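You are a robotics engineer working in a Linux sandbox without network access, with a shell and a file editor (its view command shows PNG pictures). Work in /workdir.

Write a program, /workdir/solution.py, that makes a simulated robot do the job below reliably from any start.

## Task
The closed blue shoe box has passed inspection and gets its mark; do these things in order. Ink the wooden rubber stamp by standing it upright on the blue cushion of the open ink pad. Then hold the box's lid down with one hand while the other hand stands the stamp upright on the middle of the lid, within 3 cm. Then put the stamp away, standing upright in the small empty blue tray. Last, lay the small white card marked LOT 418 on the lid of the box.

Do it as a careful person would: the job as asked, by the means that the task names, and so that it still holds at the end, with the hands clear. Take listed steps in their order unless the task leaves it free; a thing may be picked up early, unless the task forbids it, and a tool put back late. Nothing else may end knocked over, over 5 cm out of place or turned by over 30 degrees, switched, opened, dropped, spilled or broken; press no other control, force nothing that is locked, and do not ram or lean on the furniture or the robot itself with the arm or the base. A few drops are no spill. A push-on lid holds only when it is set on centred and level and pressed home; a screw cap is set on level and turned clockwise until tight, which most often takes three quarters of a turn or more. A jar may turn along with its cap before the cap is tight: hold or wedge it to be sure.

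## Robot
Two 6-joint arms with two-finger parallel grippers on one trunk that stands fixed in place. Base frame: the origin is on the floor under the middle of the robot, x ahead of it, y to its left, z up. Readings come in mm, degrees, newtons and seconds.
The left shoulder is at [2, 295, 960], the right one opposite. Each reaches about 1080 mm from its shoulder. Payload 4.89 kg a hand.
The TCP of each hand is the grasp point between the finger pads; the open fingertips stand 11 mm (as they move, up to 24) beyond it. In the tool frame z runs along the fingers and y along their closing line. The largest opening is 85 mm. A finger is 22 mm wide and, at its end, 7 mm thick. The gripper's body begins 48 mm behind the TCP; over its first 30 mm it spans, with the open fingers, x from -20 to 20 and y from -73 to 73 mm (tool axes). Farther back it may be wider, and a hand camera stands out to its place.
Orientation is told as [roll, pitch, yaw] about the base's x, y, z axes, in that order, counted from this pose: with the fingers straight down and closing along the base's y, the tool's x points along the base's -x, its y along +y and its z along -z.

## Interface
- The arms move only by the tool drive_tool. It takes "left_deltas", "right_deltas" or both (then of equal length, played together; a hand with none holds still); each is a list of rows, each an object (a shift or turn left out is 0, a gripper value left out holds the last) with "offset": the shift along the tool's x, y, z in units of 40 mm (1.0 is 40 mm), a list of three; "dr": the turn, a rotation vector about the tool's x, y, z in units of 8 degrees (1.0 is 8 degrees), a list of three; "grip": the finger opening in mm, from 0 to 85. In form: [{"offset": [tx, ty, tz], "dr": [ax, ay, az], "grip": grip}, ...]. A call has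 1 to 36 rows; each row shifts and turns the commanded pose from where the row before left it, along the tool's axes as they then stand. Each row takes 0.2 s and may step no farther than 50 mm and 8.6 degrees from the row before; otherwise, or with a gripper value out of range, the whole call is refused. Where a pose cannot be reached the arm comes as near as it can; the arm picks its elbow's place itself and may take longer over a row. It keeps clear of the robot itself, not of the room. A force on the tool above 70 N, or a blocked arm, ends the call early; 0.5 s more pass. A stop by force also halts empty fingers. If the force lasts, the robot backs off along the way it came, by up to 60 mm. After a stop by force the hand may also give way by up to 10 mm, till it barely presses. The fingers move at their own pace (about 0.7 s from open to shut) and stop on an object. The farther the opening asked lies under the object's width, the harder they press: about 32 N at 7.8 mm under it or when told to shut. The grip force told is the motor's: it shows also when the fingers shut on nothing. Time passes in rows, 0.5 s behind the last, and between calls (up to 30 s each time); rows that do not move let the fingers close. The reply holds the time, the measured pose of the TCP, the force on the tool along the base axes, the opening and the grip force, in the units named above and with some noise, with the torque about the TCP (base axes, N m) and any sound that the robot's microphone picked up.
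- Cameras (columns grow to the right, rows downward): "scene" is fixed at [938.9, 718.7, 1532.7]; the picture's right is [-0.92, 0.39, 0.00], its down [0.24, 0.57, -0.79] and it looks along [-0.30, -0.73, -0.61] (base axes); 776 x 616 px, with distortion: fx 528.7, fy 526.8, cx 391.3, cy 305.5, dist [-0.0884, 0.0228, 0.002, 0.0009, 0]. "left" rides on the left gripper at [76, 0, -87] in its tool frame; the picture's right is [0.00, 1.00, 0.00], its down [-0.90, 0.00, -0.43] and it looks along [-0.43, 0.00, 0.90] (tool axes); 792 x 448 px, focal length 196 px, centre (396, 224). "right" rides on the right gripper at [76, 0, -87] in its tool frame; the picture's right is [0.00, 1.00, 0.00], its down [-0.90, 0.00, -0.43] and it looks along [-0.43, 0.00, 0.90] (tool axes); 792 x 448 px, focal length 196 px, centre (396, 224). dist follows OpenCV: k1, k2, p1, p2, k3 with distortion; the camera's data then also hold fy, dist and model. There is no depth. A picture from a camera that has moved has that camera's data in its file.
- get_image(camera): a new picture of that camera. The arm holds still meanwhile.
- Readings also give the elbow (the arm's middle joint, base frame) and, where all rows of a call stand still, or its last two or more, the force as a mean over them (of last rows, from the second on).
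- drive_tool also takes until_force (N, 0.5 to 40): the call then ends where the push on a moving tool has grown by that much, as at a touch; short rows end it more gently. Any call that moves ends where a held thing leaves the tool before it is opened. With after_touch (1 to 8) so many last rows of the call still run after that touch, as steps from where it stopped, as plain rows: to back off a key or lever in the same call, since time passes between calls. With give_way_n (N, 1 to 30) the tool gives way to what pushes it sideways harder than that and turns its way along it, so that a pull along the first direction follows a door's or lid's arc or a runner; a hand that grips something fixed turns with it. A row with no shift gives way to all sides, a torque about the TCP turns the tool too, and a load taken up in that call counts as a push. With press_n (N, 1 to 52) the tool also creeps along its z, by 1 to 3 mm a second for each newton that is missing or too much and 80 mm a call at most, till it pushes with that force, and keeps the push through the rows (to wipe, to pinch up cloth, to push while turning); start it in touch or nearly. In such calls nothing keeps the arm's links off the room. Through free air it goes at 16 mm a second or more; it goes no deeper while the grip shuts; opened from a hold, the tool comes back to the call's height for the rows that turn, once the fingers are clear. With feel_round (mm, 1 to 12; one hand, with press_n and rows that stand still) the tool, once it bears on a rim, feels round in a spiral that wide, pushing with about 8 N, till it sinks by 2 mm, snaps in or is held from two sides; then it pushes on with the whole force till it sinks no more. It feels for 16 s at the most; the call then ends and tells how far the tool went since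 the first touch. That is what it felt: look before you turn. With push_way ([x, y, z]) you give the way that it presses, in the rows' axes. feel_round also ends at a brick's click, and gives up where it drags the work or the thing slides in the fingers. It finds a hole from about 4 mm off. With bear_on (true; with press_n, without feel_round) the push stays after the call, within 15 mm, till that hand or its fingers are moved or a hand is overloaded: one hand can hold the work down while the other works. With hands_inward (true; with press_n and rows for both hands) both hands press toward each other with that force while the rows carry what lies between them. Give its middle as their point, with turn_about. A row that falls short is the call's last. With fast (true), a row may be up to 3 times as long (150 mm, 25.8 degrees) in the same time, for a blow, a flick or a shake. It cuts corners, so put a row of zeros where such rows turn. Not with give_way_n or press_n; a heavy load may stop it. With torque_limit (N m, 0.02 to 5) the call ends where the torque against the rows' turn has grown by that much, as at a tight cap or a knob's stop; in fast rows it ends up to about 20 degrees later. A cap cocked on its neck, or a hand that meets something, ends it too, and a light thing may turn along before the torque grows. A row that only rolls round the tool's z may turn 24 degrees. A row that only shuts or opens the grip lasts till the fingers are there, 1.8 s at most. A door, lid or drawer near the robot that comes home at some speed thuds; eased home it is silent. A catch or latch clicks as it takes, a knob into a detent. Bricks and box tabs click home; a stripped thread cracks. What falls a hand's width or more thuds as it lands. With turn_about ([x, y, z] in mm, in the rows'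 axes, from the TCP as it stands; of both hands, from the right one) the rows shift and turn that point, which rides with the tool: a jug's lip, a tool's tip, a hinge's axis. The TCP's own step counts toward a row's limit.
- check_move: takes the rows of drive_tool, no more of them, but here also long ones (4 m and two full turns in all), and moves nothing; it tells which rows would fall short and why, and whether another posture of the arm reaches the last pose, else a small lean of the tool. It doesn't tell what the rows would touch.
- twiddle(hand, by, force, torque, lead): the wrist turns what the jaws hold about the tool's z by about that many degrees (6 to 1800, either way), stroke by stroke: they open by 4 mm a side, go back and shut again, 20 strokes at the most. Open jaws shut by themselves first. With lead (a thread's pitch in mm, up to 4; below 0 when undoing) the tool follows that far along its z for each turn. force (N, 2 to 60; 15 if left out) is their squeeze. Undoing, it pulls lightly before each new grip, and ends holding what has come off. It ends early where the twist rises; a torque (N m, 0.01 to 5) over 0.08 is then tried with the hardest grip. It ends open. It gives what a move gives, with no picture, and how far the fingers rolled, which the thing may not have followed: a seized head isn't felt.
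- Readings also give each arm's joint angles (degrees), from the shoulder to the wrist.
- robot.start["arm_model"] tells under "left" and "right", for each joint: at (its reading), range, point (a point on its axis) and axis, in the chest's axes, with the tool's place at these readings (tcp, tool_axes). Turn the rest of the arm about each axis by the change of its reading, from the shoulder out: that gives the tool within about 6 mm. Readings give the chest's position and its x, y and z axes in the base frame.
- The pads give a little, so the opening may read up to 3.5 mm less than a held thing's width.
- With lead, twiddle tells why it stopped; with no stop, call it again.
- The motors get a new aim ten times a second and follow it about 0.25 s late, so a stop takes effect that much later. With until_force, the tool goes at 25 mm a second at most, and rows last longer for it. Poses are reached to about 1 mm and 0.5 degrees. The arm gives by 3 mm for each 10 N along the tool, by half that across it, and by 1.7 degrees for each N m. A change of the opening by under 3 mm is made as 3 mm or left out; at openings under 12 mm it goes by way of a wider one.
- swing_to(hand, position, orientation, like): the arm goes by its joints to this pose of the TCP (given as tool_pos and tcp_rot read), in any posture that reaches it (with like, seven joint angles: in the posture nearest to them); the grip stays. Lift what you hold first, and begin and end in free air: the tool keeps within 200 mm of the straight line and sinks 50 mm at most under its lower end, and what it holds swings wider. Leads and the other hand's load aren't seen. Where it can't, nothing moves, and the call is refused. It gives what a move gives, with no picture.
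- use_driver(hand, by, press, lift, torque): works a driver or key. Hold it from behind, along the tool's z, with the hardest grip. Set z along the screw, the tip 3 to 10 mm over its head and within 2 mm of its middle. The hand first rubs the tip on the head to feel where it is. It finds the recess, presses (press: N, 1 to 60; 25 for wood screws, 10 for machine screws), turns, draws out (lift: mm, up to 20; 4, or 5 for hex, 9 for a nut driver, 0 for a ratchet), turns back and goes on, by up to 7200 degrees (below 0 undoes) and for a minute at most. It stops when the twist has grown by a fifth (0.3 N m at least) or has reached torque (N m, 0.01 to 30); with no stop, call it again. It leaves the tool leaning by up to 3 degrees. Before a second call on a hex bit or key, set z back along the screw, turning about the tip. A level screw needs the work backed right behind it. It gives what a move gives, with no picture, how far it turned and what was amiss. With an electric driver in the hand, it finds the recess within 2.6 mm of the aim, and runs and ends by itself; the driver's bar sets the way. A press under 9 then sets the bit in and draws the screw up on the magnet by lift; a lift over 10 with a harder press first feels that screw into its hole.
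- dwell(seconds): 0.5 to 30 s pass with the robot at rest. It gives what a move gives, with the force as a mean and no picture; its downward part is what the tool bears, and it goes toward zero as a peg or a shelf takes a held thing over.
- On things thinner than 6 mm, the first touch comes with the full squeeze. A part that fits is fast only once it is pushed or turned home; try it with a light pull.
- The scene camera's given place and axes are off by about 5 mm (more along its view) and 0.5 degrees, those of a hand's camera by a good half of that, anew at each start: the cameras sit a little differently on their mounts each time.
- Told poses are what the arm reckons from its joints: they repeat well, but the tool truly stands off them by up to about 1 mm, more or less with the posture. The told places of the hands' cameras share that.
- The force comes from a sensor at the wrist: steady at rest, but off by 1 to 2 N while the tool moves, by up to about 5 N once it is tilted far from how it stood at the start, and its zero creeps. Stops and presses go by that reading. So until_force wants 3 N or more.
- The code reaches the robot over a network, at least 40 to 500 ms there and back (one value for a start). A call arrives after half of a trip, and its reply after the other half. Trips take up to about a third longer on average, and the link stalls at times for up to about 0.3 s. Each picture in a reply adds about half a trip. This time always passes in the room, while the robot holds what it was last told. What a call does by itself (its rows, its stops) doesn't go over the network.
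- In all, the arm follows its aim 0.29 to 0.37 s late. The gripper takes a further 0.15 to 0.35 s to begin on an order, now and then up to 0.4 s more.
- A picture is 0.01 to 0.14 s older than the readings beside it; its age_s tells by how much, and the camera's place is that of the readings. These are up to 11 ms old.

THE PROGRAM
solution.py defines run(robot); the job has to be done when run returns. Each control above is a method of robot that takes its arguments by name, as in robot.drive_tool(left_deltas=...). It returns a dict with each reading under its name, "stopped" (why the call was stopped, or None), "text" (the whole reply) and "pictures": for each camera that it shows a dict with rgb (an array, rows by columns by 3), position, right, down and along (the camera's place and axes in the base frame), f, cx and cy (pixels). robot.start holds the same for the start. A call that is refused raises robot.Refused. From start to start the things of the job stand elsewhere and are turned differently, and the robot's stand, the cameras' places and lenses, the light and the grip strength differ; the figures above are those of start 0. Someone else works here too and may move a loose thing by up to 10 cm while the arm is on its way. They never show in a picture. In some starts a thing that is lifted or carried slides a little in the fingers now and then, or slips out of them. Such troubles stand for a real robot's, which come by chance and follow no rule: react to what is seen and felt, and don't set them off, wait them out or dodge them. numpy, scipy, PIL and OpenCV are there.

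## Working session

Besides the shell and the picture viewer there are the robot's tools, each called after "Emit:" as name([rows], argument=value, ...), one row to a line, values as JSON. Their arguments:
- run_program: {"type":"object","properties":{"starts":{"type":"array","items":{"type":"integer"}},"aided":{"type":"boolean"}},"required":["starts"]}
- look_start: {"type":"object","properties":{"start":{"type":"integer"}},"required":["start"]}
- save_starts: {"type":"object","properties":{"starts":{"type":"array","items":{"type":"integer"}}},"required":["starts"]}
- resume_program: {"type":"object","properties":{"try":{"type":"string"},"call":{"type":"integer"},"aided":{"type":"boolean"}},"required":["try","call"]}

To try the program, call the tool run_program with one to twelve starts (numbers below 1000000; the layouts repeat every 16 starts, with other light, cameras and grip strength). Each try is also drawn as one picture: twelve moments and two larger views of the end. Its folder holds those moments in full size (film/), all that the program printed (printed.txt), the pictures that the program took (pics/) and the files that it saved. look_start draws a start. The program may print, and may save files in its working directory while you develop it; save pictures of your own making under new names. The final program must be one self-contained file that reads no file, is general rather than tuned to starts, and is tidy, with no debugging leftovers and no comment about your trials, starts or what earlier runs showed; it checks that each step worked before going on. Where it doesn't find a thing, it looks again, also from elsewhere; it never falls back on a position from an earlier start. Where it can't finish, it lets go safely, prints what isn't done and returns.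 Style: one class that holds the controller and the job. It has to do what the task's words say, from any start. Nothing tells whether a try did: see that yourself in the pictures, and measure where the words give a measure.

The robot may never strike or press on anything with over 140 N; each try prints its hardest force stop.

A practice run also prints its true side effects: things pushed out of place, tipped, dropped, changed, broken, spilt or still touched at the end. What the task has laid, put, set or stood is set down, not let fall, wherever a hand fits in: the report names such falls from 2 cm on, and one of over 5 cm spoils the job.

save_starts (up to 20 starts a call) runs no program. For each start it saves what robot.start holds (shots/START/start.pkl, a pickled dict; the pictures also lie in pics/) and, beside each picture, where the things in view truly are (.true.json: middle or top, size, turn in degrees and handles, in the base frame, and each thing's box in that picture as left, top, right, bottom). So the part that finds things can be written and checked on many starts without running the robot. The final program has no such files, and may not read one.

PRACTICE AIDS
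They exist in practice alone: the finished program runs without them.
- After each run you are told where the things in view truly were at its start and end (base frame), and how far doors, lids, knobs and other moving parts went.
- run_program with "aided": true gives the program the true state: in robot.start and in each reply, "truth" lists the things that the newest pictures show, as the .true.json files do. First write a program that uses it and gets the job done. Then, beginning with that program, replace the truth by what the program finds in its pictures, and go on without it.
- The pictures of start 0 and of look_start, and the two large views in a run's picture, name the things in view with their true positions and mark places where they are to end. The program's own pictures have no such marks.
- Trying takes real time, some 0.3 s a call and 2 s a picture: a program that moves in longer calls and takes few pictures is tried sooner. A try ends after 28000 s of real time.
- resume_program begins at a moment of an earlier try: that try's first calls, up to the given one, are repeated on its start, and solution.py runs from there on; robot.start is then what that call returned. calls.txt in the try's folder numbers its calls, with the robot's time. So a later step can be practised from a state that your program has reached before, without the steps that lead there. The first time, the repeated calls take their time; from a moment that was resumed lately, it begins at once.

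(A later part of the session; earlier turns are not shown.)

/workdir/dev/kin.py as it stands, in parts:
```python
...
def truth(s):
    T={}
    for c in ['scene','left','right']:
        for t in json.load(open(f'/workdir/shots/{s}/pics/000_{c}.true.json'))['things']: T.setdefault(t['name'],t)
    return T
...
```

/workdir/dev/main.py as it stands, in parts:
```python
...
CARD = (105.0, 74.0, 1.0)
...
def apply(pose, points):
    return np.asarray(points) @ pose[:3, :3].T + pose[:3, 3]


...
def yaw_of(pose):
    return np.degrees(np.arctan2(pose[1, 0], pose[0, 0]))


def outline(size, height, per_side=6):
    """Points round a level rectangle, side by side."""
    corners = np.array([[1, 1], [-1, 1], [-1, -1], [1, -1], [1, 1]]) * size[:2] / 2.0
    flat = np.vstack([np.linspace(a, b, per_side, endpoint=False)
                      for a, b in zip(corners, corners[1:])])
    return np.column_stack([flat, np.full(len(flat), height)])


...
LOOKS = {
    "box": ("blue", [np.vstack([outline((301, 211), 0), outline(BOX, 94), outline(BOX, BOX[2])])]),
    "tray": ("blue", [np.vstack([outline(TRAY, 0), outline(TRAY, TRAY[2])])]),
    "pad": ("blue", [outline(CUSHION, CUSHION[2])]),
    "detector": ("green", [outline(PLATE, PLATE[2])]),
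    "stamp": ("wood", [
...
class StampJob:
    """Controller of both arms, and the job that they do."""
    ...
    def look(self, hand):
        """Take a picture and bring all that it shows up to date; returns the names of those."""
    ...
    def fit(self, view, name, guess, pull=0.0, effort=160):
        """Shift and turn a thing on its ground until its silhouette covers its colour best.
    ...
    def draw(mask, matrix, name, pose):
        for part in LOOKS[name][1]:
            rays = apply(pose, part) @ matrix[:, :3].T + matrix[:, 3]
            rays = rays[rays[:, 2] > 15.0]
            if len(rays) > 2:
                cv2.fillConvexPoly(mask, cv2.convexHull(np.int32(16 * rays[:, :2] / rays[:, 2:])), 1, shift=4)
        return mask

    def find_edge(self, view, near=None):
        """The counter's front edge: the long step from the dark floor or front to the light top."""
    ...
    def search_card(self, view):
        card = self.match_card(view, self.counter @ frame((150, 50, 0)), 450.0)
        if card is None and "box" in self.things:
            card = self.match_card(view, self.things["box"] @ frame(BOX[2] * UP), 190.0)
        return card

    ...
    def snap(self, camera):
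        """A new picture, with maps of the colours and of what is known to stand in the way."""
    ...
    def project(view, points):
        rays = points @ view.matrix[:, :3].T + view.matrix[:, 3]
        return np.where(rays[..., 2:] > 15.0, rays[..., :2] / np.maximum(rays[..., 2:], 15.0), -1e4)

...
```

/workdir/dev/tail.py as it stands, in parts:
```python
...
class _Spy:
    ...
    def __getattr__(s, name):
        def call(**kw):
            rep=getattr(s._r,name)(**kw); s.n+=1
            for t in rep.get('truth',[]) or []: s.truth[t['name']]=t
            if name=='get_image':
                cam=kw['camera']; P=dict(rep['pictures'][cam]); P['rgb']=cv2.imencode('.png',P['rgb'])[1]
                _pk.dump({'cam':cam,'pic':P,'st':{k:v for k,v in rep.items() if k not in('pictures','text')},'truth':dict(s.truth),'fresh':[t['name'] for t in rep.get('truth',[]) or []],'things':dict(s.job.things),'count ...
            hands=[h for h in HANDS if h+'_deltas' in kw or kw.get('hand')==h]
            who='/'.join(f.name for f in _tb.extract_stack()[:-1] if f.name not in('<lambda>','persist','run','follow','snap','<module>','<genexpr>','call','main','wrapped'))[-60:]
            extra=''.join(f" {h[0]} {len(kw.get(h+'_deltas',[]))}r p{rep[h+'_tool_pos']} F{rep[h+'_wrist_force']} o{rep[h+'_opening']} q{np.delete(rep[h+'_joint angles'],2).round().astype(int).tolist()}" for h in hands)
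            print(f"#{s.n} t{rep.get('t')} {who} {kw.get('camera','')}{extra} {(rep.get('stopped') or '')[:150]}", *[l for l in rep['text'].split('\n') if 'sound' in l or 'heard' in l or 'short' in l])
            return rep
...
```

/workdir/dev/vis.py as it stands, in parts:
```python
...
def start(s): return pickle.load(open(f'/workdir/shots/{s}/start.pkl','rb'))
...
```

```bash
cd /workdir/dev; cat > off.py <<'E'
import sys, pickle, time, json, numpy as np, cv2
sys.path.insert(0,'/workdir/dev')
from main import *
import kin
NAMES={'box':'box lid','tray':'sachet tray','pad':'ink pad','stamp':'rubber stamp','card':'inspection card'}
class Fake:
    Refused=KeyError
    def __init__(s,start): s.start=start; s.pics=start.get('pictures',{})
    def get_image(s,camera): return {'pictures':s.pics}
S0=pickle.load(open('/workdir/shots/0/start.pkl','rb'))
def job_start(s):
    st=pickle.load(open(f'/workdir/shots/{s}/start.pkl','rb')); return StampJob(Fake(st)),kin.truth(s)
def job_pkl(f):
    d=pickle.load(open(f,'rb')); pic=dict(d['pic']); cam=d.get('cam') or f.split('_')[-1][:-4]
    if pic['rgb'].ndim<3: pic['rgb']=cv2.imdecode(pic['rgb'],1)
    st=dict(S0); st.update(d['st']); st['pictures']={cam:pic}; j=StampJob(Fake(st))
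    j.things=dict(d.get('things',{})); j.counter=d.get('counter'); j.load=dict(d.get('load',j.load))
    return j,d['truth'],cam,pic['rgb']
def err(T,n,truth):
    if T is None: return f'{n}:None'
    t=truth.get(NAMES.get(n))
    if not t: return f'{n}:{T[:2,3].round()},{yaw_of(T):.0f}'
    c=apply(T,(0,0,39 if n=='stamp' else 0)); tc=np.array(t.get('top',t.get('centre')))
    return f"{n}:({c[0]-tc[0]:.0f},{c[1]-tc[1]:.0f},{(yaw_of(T)-t.get('yaw',0)+90)%180-90:.0f}d)"+('LYING' if T[2,2]<.9 else '')
def overlay(j,view,rgb,things=None):
    im=rgb.copy(); im[np.isfinite(view.arms)]=im[np.isfinite(view.arms)]//2+np.uint8([50,0,0])
    for n,T in (things or j.things).items():
        if n=='card':
            cv2.polylines(im,[np.int32(j.project(view,apply(T,outline(CARD,0,1))))],True,(255,0,255)); continue
        m=j.draw(np.zeros(im.shape[:2],np.uint8),view.matrix,n,T); cv2.drawContours(im,cv2.findContours(m,cv2.RETR_LIST,cv2.CHAIN_APPROX_NONE)[0],-1,(255,255,0))
    if j.counter is not None:
        p=j.project(view,apply(j.counter,np.linspace((0,-600,0),(0,600,0),30))); cv2.polylines(im,[np.int32(p[p[:,0]>-5000])],False,(0,255,255))
    return im
def colours(view): return np.uint8(255*np.dstack([view.colours[c] for c in('wood','green','blue')]))
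def save(img,f='/tmp/m.png'): cv2.imwrite(f,img[...,::-1])
E
python3 -c "
from off import *
for s in range(16):
    j,T=job_start(s); out=[]
    for cam in ('left','right','scene'):
        v=j.snap(cam); e=j.find_edge(v); out.append(None if e is None else f'{e[0,3]:.1f}/{yaw_of(e):.1f}')
    print(s,out)
    for cam in ('left','scene'):
        j.things={}; j.counter=j.find_edge(j.snap('left')); t0=time.time(); sh=j.look(cam); t1=time.time(); c=j.search_card(j.snap(cam))
        print('   ',cam,*[err(j.things.get(n),n,T)+('' if n not in j.things else '%.2f'%j.fit(j.snap(cam),n,j.things[n]).match) for n in LOOKS],err(c,'card',T),'%.1f %.1f'%(t1-t0,time.time()-t1))
"
```

```text
0 ['626.1/0.0', '631.1/0.0', '637.5/0.5']
    left box:None tray:(2,-2,-0d)0.95 pad:(-4,-5,0d)0.83 detector:None stamp:(286,-431,35d)LYING0.81 card:(-0,-4,-0d) 0.5 0.5
    scene box:(5,24,-2d)0.90 tray:(2,10,-0d)0.95 pad:(5,11,0d)0.94 detector:None stamp:(4,10,-1d)0.79 card:(6,10,0d) 0.5 0.9
1 ['622.8/0.0', '629.5/-0.5', '622.3/-1.0']
    left box:None tray:(-3,-1,0d)0.94 pad:(-6,-2,2d)0.86 detector:None stamp:(-3,-2,-2d)0.80 card:(-4,-2,0d) 0.5 0.5
    scene box:(-10,11,0d)0.87 tray:(-4,-1,-2d)0.96 pad:(-7,1,-2d)0.92 detector:None stamp:(-5,3,4d)0.77 card:(-6,4,0d) 0.7 0.8
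2 ['574.5/0.0', '572.9/0.0', '577.9/0.0']
    left box:None tray:(-2,-4,-1d)0.94 pad:(-10,-4,-0d)0.87 detector:None stamp:(-5,-5,0d)0.79 card:(-5,-4,0d) 0.5 0.5
    scene box:(-2,13,-0d)0.90 tray:(-1,20,1d)0.96 pad:(-0,13,-0d)0.92 detector:None stamp:(295,-467,83d)0.76 card:(-2,15,-0d) 0.6 0.8
3 ['627.4/-0.5', '630.0/0.0', '633.5/0.0']
    left box:None tray:(2,-3,-1d)0.95 pad:(-3,-7,1d)0.82 detector:None stamp:(-0,-6,-7d)0.74 card:(-1,-7,-1d) 0.4 0.6
    scene box:(0,13,1d)0.92 tray:(2,-0,-1d)0.93 pad:(-1,2,0d)0.93 detector:None stamp:(354,-360,78d)LYING0.78 card:(30,361,17d) 0.5 0.8
4 ['576.5/0.5', '575.0/0.5', '583.9/-0.5']
    left box:None tray:(-3,6,-0d)0.92 pad:(-6,5,0d)0.89 detector:None stamp:(-3,4,-0d)0.80 card:None 0.5 0.5
    scene box:(5,12,2d)0.88 tray:(4,5,0d)0.96 pad:(3,7,-0d)0.94 detector:None stamp:(3,6,9d)0.79 card:(5,5,0d) 0.6 0.9
5 ['622.8/0.0', '630.0/0.0', '621.2/0.0']
    left box:None tray:(-253,-874,-15d)0.85 pad:(-5,-5,2d)0.87 detector:None stamp:(-2,-5,3d)0.80 card:(-3,-6,0d) 0.6 0.6
    scene box:(-13,28,2d)0.92 tray:(-11,6,1d)0.90 pad:(-14,12,1d)0.90 detector:None stamp:(-10,9,-14d)0.80 card:(-9,11,-0d) 0.7 0.9
6 ['579.5/0.0', '574.1/0.0', '578.4/0.0']
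    left box:(2,7,-0d)0.94 tray:None pad:(-2,3,-0d)0.89 detector:[840. 671.],10.94 stamp:(-0,0,-4d)0.83 card:(-0,0,1d) 0.5 0.7
    scene box:(-1,-11,1d)0.94 tray:(-0,-6,1d)0.94 pad:(-0,-9,1d)0.90 detector:None stamp:(254,-459,78d)LYING0.82 card:(-2,-11,1d) 0.6 0.9
7 ['578.9/0.5', '577.6/0.0', '586.1/-0.5']
    left box:None tray:(5,1,0d)0.95 pad:(-0,-2,1d)0.87 detector:None stamp:(3,-3,2d)0.79 card:(2,-3,1d) 0.5 0.5
    scene box:(7,-23,1d)0.93 tray:(8,-13,1d)0.94 pad:(8,-15,1d)0.91 detector:None stamp:(269,-512,76d)LYING0.82 card:(6,-20,-0d) 0.6 0.9
8 ['576.2/0.0', '581.1/0.0', '585.9/0.0']
    left box:None tray:(2,0,-0d)0.96 pad:(-3,-3,-1d)0.87 detector:None stamp:(0,-3,-9d)0.78 card:(-1,-4,-0d) 0.5 0.6
    scene box:(5,15,-0d)0.89 tray:(3,6,1d)0.93 pad:(3,6,0d)0.93 detector:None stamp:(321,-366,78d)0.85 card:(1,505,70d) 0.6 0.9
9 ['571.9/0.0', '578.7/0.0', '580.8/0.5']
    left box:(-4,7,-1d)0.88 tray:(-6,-1,1d)0.95 pad:(-11,-2,0d)0.88 detector:None stamp:(-8,-2,-6d)0.80 card:(-7,-3,-0d) 0.5 0.7
    scene box:(3,3,0d)0.92 tray:(1,4,0d)0.96 pad:(0,0,0d)0.93 detector:None stamp:None card:(1,0,-0d) 0.7 0.8
10 ['625.4/-0.5', '625.4/0.0', '621.7/0.5']
    left box:None tray:None pad:(-1,1,-0d)0.85 detector:None stamp:(2,5,5d)0.81 card:(-1,2,-0d) 0.5 0.5
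    scene box:(-6,12,0d)0.93 tray:(-7,15,-1d)0.96 pad:(-8,9,-0d)0.93 detector:None stamp:(330,-529,83d)0.77 card:(-8,11,1d) 0.7 0.9
11 ['576.0/0.0', '578.8/0.0', '582.3/-0.5']
    left box:None tray:(-2,5,-1d)0.94 pad:(-7,8,1d)0.88 detector:None stamp:(-3,5,-9d)0.77 card:(-2,5,-0d) 0.4 0.6
    scene box:(-10,21,0d)0.85 tray:(-4,2,-1d)0.93 pad:(-4,9,-0d)0.93 detector:None stamp:(0,9,12d)0.74 card:(219,196,-10d) 0.6 0.9
12 ['575.3/0.0', '576.2/0.0', '574.7/-1.0']
    left box:(0,1,0d)0.87 tray:(-0,1,-1d)0.96 pad:(-4,-3,1d)0.89 detector:None stamp:(-2,-3,-0d)0.84 card:(-3,-3,-0d) 0.4 0.6
    scene box:(-11,-7,-1d)0.90 tray:(-3,-3,-2d)0.96 pad:(-4,-6,0d)0.93 detector:None stamp:(-4,-4,11d)0.79 card:(-6,-6,-1d) 0.5 0.9
13 ['630.3/0.0', '624.2/0.5', '629.9/0.0']
    left box:None tray:(5,-1,0d)0.95 pad:(3,-4,1d)0.85 detector:None stamp:(5,-4,1d)0.78 card:None 0.5 0.6
    scene box:(0,-8,1d)0.91 tray:(-4,-21,1d)0.92 pad:(-4,-18,1d)0.91 detector:None stamp:(220,-497,77d)0.82 card:(-1,-19,-0d) 0.5 0.8
14 ['627.0/0.0', '630.4/0.0', '638.5/0.0']
    left box:(4,7,1d)0.94 tray:(-3,2,-0d)0.95 pad:(-5,4,0d)0.89 detector:None stamp:None card:(-1,2,0d) 0.3 0.6
    scene box:(6,-5,3d)0.93 tray:(4,-7,-1d)0.90 pad:(6,-5,-0d)0.91 detector:None stamp:(311,-401,78d)LYING0.79 card:(6,-6,0d) 0.5 0.9
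15 ['632.3/0.0', '628.4/0.0', '625.5/0.0']
    left box:(11,5,-2d)0.90 tray:(7,0,0d)0.95 pad:(0,-1,-0d)0.89 detector:None stamp:(5,-1,-7d)0.78 card:(4,-0,0d) 0.4 0.6
    scene box:(-5,-9,-0d)0.94 tray:(-7,-8,1d)0.81 pad:(-6,-10,1d)0.93 detector:None stamp:(333,-413,78d)LYING0.76 card:(-45,30,49d) 0.5 0.8
```

Emit:
run_program(starts=[0], aided=true)

```text
start 0: the program ran to its end; ended at 177 s after 85 calls; force stops 0; side effects: none; picture: runs/004_start0/film.png
truly, at the start (base frame, mm): rubber stamp middle [894.0, 282.0, 899.0], turned 0.0 degrees; ink pad top [962.0, 57.0, 874.0], turned 36.0 degrees; box lid middle [755.0, -243.0, 972.0], turned 98.0 degrees; sachet tray top [709.0, 269.0, 863.0], turned -161.0 degrees; inspection card middle [702.0, -4.0, 860.0], turned -93.0 degrees
truly, at the end (base frame, mm): rubber stamp middle [757.0, -237.0, 1028.0], turned 16.0 degrees; ink pad top [962.0, 57.0, 874.0], turned 36.0 degrees; box lid middle [755.0, -243.0, 972.0], turned 98.0 degrees; sachet tray top [709.0, 269.0, 863.0], turned -161.0 degrees; inspection card middle [702.0, -4.0, 860.0], turned -93.0 degrees; sachet tray middle [709.0, 269.0, 875.0], turned -71.0 degrees; shoe box middle [755.0, -243.0, 923.0], turned 98.0 degrees
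truly, parts that move: spray bottle trigger turns from 0 (shut) to 20 (open) degrees: -0 at the start, -0 to -0 on the way, -0 at the end
survey/viewpoints  l 13r p[743.3, 147.3, 1179.8] F[-0.1, 0.0, -0.4] o61.9 q[9, 22, 66, 105, 83, 160] 
#76 tNone _run_module_as_main/_run_code/stand_stamp/survey/look left 
     look 0.5s box d(4,7,2deg); tray d(3,5,-90deg); pad d(25,-27,1deg); detector [884. 621. 860.] 179; stamp d(-13,-249,-35deg) true[757.0, -237.0, 1028.0] tilt0 up0.0
#77 t136.9 _run_module_as_main/_run_code/stand_stamp/release_lid/glide  r 6r p[693.6, -376.7, 1059.7] F[-0.3, -0.6, 0.6] o0.0 q[-8, 18, 81, 99, 90, 142] 
#78 t139.8 module_as_main/_run_code/stand_stamp/release_lid/park/travel  r 10r p[499.2, -301.0, 1210.4] F[-0.3, 0.0, 1.1] o0.0 q[-2, -18, 102, 104, 89, 127] 
putting the stamp away: no grip on the stamp is in reach
#79 tNone _run_module_as_main/_run_code/stand_stamp/survey/look left 
     look 0.5s box d(4,7,1deg); tray d(3,5,-89deg); pad d(24,-27,0deg); stamp d(-9,-248,-5deg) true[757.0, -237.0, 1028.0] tilt0 up0.0
putting the stamp away: no grip on the stamp is in reach
#80 tNone _run_module_as_main/_run_code/stand_stamp/survey/look left 
     look 0.4s box d(3,7,1deg); tray d(3,5,-90deg); pad d(24,-27,-0deg); stamp d(-10,-248,-5deg) true[757.0, -237.0, 1028.0] tilt0 up0.0
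putting the stamp away: no grip on the stamp is in reach
#81 tNone _run_module_as_main/_run_code/stand_stamp/survey/look left 
     look 0.4s box d(3,6,1deg); tray d(3,5,-90deg); pad d(24,-27,-0deg); stamp d(-9,-248,-5deg) true[757.0, -237.0, 1028.0] tilt0 up0.0
putting the stamp away: no grip on the stamp is in reach
#82 tNone _run_module_as_main/_run_code/stand_stamp/survey/look left 
     look 0.4s box d(4,5,1deg); tray d(3,5,-90deg); pad d(24,-27,0deg); stamp d(-10,-248,-4deg) true[757.0, -237.0, 1028.0] tilt0 up0.0
putting the stamp away: no grip on the stamp is in reach
#83 tNone _run_module_as_main/_run_code/stand_stamp/survey/look left 
     look 0.4s box d(2,7,1deg); tray d(3,6,-90deg); pad d(24,-27,0deg); stamp d(-13,-249,-18deg) true[757.0, -237.0, 1028.0] tilt0 up0.0
putting the stamp away: no grip on the stamp is in reach
#84 tNone _run_module_as_main/_run_code/stand_stamp/survey/look left 
     look 0.4s box d(3,9,2deg); tray d(2,5,-89deg); pad d(24,-27,0deg); stamp d(-14,-248,-35deg) true[757.0, -237.0, 1028.0] tilt0 up0.0
putting the stamp away: no grip on the stamp is in reach
#85 t177.1 _run_module_as_main/_run_code/clear_away/park/travel  l 11r p[499.1, 299.1, 1209.1] F[0.1, 0.3, -0.6] o61.9 q[-2, -18, 103, 105, 89, 128] 
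not done: putting the stamp away, laying the card on the lid
```

```bash
cd /workdir; sed -i "s/'<genexpr>','call','main','wrapped'/'<genexpr>','call','main','wrapped','_run_module_as_main','_run_code','stand_stamp','lay_card','transfer'/; s/\[-60:\]/[-40:]/" dev/tail.py
cat > dev/log.sh <<'E'
#!/bin/bash
# usage: log.sh run from to
sed -E 's#(_run_)?module_as_main/_run_code/##; s#stand_stamp/##; s#transfer/##; s/ tNone//; s/stopped in row ([0-9]+).*as much as was asked.*/TOUCH\1/; s/, /,/g' /workdir/runs/$1*/printed.txt | sed -n "${2:-1},${3:-9999}p" | cut -c1-${4:-200}
E
chmod +x dev/log.sh; dev/log.sh 004 1 92
```

```text
#1 survey left 
#2 t6.1 survey/viewpoints  l 22r p[788.0,244.7,1158.0] F[0.5,0.2,0.6] o85.1 q[-6,27,60,92,60,100] 
#3 survey/look left 
     look 0.5s tray d(4,0,-90deg); pad d(25,-29,-0deg); stamp d(5,1,4deg) true[894.0,282.0,899.0] tilt0 up1.0
#4 t12.4 survey/viewpoints  r 22r p[786.8,-44.5,1156.9] F[-0.6,0.4,1.9] o85.1 q[10,35,50,99,63,118] 
#5 survey/look right 
     look 0.2s tray d(-4,2,-90deg); pad d(21,-30,-1deg); stamp d(-3,3,15deg) true[894.0,282.0,899.0] tilt0 up1.0
#6 un_survey/search_places scene 
#7 t16.4 survey/viewpoints  r 9r p[757.2,-284.4,1190.2] F[-0.4,0.0,0.9] o85.1 q[-3,26,53,83,81,117] 
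#8 survey/look right 
     look 0.1s box d(-3,1,0deg)
     plan_transfer 0.2s ('left','pad',[-50.0,150.0,180.0])
#9 t20.2 un_park/travel  r 10r p[499.5,-298.6,1210.5] F[-0.9,-0.5,0.3] o85.1 q[-2,-18,102,104,89,128] 
#10 t21.9 _run_code/pick_stamp/travel/set_fingers  l 2r p[788.0,244.8,1158.1] F[0.2,0.5,0.3] o62.4 q[-6,27,60,92,60,100] 
#11 t24.4 ule_as_main/_run_code/pick_stamp/travel  l 8r p[868.9,312.3,983.1] F[0.0,0.2,0.3] o62.4 q[-9,37,74,127,64,124] 
#12 _main/_run_code/pick_stamp/confirm/look left 
     look 0.1s tray d(1,2,-89deg); pad d(24,-27,0deg); stamp d(4,2,-1deg) true[894.0,282.0,899.0] tilt0 up1.0
#13 t26.7 dule_as_main/_run_code/pick_stamp/glide  l 4r p[884.2,298.2,956.5] F[0.0,0.8,0.0] o62.4 q[-8,40,72,129,65,126] 
#14 t28.8 dule_as_main/_run_code/pick_stamp/glide  l 6r p[897.7,284.1,921.9] F[0.2,0.8,0.4] o62.4 q[-7,44,70,132,66,127] 
#15 _main/_run_code/pick_stamp/confirm/look left 
     look 0.1s tray d(2,1,-90deg); pad d(25,-27,0deg); stamp d(3,1,-2deg) true[894.0,282.0,899.0] tilt0 up1.0
#16 t31.3 s_main/_run_code/pick_stamp/set_fingers  l 2r p[897.6,284.2,922.1] F[0.3,0.5,0.4] o30.5 q[-7,44,70,132,66,127] 
#17 t33.2 dule_as_main/_run_code/pick_stamp/glide  l 5r p[897.6,284.1,946.7] F[0.1,1.0,-1.2] o30.5 q[-7,43,69,129,66,127] 
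inking the stamp: the pad is out of reach in this grip
#18 t38.6 as_main/_run_code/empty_hands/carry_stamp/travel  l 22r p[717.5,0.5,945.4] F[0.4,0.6,0.3] o30.5 q[15,34,83,133,64,123] 
#19 t39.7 un_code/empty_hands/carry_stamp/touch_down/glide  l 1r p[718.0,1.7,942.2] F[0.4,0.3,0.0] o30.5 q[15,34,84,134,64,122] 
#20 t42.3 run_code/empty_hands/carry_stamp/touch_down/feel  l 13r p[717.7,0.7,922.7] F[0.7,0.2,1.7] o30.5 q[15,36,85,137,64,123] TOUCH9
#21 t44.2 _code/empty_hands/carry_stamp/let_go/set_fingers  l 2r p[717.6,0.6,922.7] F[1.1,0.4,0.8] o61.9 q[15,36,85,137,64,123] 
#22 t46.7 n/_run_code/empty_hands/carry_stamp/let_go/glide  l 8r p[708.6,34.6,983.4] F[0.6,0.5,0.6] o61.9 q[12,29,85,129,64,120] 
#23 e_as_main/_run_code/empty_hands/carry_stamp/look left 
     look 0.1s box d(5,-4,1deg); pad d(23,-29,0deg); stamp d(2,0,-1deg) true[718.0,1.0,900.0] tilt0 up1.0
     plan_transfer 0.9s ('left','pad',[-100.0,145.0,-180.0])
#24 t50.4 ule_as_main/_run_code/pick_stamp/travel  l 6r p[726.8,40.9,979.3] F[0.6,0.2,1.7] o61.9 q[9,36,73,108,55,89] 
#25 _main/_run_code/pick_stamp/confirm/look left 
     look 0.1s box d(3,-5,2deg); pad d(23,-30,0deg); stamp d(3,-1,-1deg) true[718.0,1.0,900.0] tilt0 up1.0
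#26 t52.5 dule_as_main/_run_code/pick_stamp/glide  l 3r p[724.7,22.6,954.7] F[1.0,0.3,1.5] o61.9 q[10,38,74,111,55,90] 
#27 t54.6 dule_as_main/_run_code/pick_stamp/glide  l 6r p[721.2,-0.1,921.7] F[1.0,0.5,1.4] o61.9 q[12,40,75,116,55,92] 
#28 _main/_run_code/pick_stamp/confirm/look left 
     look 0.1s box d(3,-6,0deg); pad d(23,-30,0deg); stamp d(2,-1,-1deg) true[718.0,1.0,900.0] tilt0 up1.0
#29 t57.1 s_main/_run_code/pick_stamp/set_fingers  l 2r p[721.1,-0.2,922.1] F[1.0,0.6,1.3] o30.5 q[12,40,75,116,55,92] 
#30 t59.0 dule_as_main/_run_code/pick_stamp/glide  l 5r p[720.7,-0.2,946.7] F[0.9,0.1,0.4] o30.5 q[12,39,73,114,55,92] 
#31 t63.2 le_as_main/_run_code/carry_stamp/travel  l 16r p[965.2,56.9,960.9] F[-0.2,0.2,-0.7] o30.5 q[10,58,43,133,75,157] 
#32 main/_run_code/carry_stamp/unmoved/look left 
     look 0.1s box d(0,-0,0deg)
#33 main/_run_code/carry_stamp/unmoved/look right 
     look 0.1s box d(1,1,0deg)
#34 t65.6 /_run_code/carry_stamp/touch_down/glide  l 2r p[964.0,56.7,956.3] F[0.0,0.2,-0.3] o30.5 q[10,58,43,134,74,156] 
#35 t68.4 n/_run_code/carry_stamp/touch_down/feel  l 13r p[964.2,56.9,935.3] F[0.3,0.7,0.5] o30.5 q[10,59,45,136,74,156] TOUCH10
#36 main/_run_code/carry_stamp/unmoved/look left 
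     look 0.1s 
#37 main/_run_code/carry_stamp/unmoved/look right 
     look 0.1s box d(2,2,1deg)
#38 t71.5 ule_as_main/_run_code/carry_stamp/press  l 5r p[964.0,56.9,935.2] F[-1.3,0.9,4.7] o30.5 q[10,59,45,136,74,156] 
#39 t72.6 ule_as_main/_run_code/carry_stamp/glide  l 1r p[964.0,57.0,935.2] F[-1.2,1.1,3.5] o30.5 q[10,59,45,136,74,156] 
#40 t74.5 run_code/carry_stamp/let_go/set_fingers  l 2r p[964.0,57.1,933.3] F[-0.1,0.8,-0.2] o61.9 q[10,59,45,137,75,157] 
#41 t77.0 main/_run_code/carry_stamp/let_go/glide  l 8r p[932.3,81.5,990.4] F[0.5,1.0,-0.6] o61.9 q[9,50,54,136,74,156] 
#42 dule_as_main/_run_code/carry_stamp/look left 
     look 0.1s box d(-1,-1,1deg); pad d(24,-27,-0deg); stamp d(2,1,-1deg) true[964.0,58.0,913.0] tilt0 up1.0
done: inking the stamp
     plan_transfer 0.1s ('left','box',[-30.0,145.0,180.0])
#43 t79.2 ule_as_main/_run_code/pick_stamp/travel  l 3r p[930.6,77.9,993.4] F[-0.1,1.0,-0.8] o61.9 q[10,50,54,138,79,164] 
#44 _main/_run_code/pick_stamp/confirm/look left 
     look 0.1s box d(-2,-2,0deg); pad d(23,-28,0deg); stamp d(2,1,-3deg) true[964.0,58.0,913.0] tilt0 up1.0
#45 t82.6 /pick_stamp/hold_lid/travel/set_fingers  r 2r p[499.8,-298.6,1210.6] F[-0.9,-0.2,0.9] o0.0 q[-2,-18,102,104,89,128] 
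#46 t85.5 in/_run_code/pick_stamp/hold_lid/travel  r 10r p[694.0,-377.3,1063.9] F[-0.8,0.2,1.1] o0.0 q[-8,18,80,98,90,142] 
#47 n_code/pick_stamp/hold_lid/confirm/look right 
     look 0.1s box d(-3,3,-0deg)
#48 t88.2 de/pick_stamp/hold_lid/touch_down/glide  r 6r p[693.6,-376.9,1026.9] F[0.1,-0.6,1.0] o0.0 q[-8,19,84,104,90,142] 
#49 t90.4 ode/pick_stamp/hold_lid/touch_down/feel  r 8r p[693.4,-376.7,1013.7] F[-0.3,-0.6,1.8] o0.0 q[-8,20,86,106,90,142] TOUCH7
#50 t92.5 ain/_run_code/pick_stamp/hold_lid/press  r 6r p[693.4,-376.7,1013.6] F[-0.9,-0.2,7.4] o0.0 q[-8,20,86,106,90,142] 
#51 t93.9 un_code/pick_stamp/hold_lid/lid_is_held  
#52 _main/_run_code/pick_stamp/confirm/look left 
     look 0.1s box d(-2,-1,0deg); pad d(23,-28,0deg); stamp d(3,2,-2deg) true[964.0,58.0,913.0] tilt0 up1.0
#53 t96.0 dule_as_main/_run_code/pick_stamp/glide  l 3r p[945.8,71.0,968.5] F[0.1,0.8,-0.3] o61.9 q[11,54,51,138,79,164] 
#54 t98.1 dule_as_main/_run_code/pick_stamp/glide  l 6r p[966.3,59.1,935.5] F[-0.1,0.8,-0.3] o61.9 q[11,59,45,138,79,164] 
#55 _main/_run_code/pick_stamp/confirm/look left 
     look 0.1s pad d(23,-28,0deg); stamp d(2,1,-2deg) true[964.0,58.0,913.0] tilt0 up1.0
#56 t100.7 s_main/_run_code/pick_stamp/set_fingers  l 2r p[966.8,59.0,935.9] F[-0.1,0.9,-0.1] o30.5 q[11,59,45,138,79,164] 
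#57 t102.5 dule_as_main/_run_code/pick_stamp/glide  l 5r p[966.4,59.0,961.6] F[0.1,1.3,-1.0] o30.5 q[11,58,44,135,79,164] 
#58 t109.7 le_as_main/_run_code/carry_stamp/travel  l 31r p[753.8,-245.0,1075.0] F[0.5,0.8,0.2] o30.5 q[33,53,37,123,78,163] 
#59 main/_run_code/carry_stamp/unmoved/look left 
     look 0.1s box d(3,5,1deg); pad d(25,-29,0deg)
#60 t111.6 le_as_main/_run_code/carry_stamp/travel  l 2r p[758.4,-239.3,1076.2] F[0.1,0.7,0.0] o30.5 q[32,52,38,123,78,163] 
#61 main/_run_code/carry_stamp/unmoved/look left 
     look 0.1s box d(-0,5,1deg); pad d(25,-29,0deg)
#62 t113.5 /_run_code/carry_stamp/touch_down/glide  l 2r p[758.0,-238.8,1071.9] F[0.1,0.5,-0.1] o30.5 q[32,52,38,124,79,164] 
#63 t116.1 n/_run_code/carry_stamp/touch_down/feel  l 13r p[757.7,-238.8,1051.4] F[0.5,0.6,0.3] o30.5 q[32,52,41,127,79,164] TOUCH9
#64 main/_run_code/carry_stamp/unmoved/look left 
     look 0.1s box d(1,4,0deg); pad d(25,-29,0deg)
#65 t118.6 ule_as_main/_run_code/carry_stamp/press  l 5r p[758.0,-238.8,1051.4] F[-0.4,1.0,6.0] o30.5 q[32,52,41,128,78,164] 
#66 t119.7 ule_as_main/_run_code/carry_stamp/glide  l 1r p[758.0,-238.5,1051.4] F[0.7,0.5,3.8] o30.5 q[32,52,41,127,78,163] 
#67 t121.6 run_code/carry_stamp/let_go/set_fingers  l 2r p[758.8,-238.8,1049.5] F[-0.1,0.8,0.8] o61.9 q[32,53,41,127,78,163] 
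```

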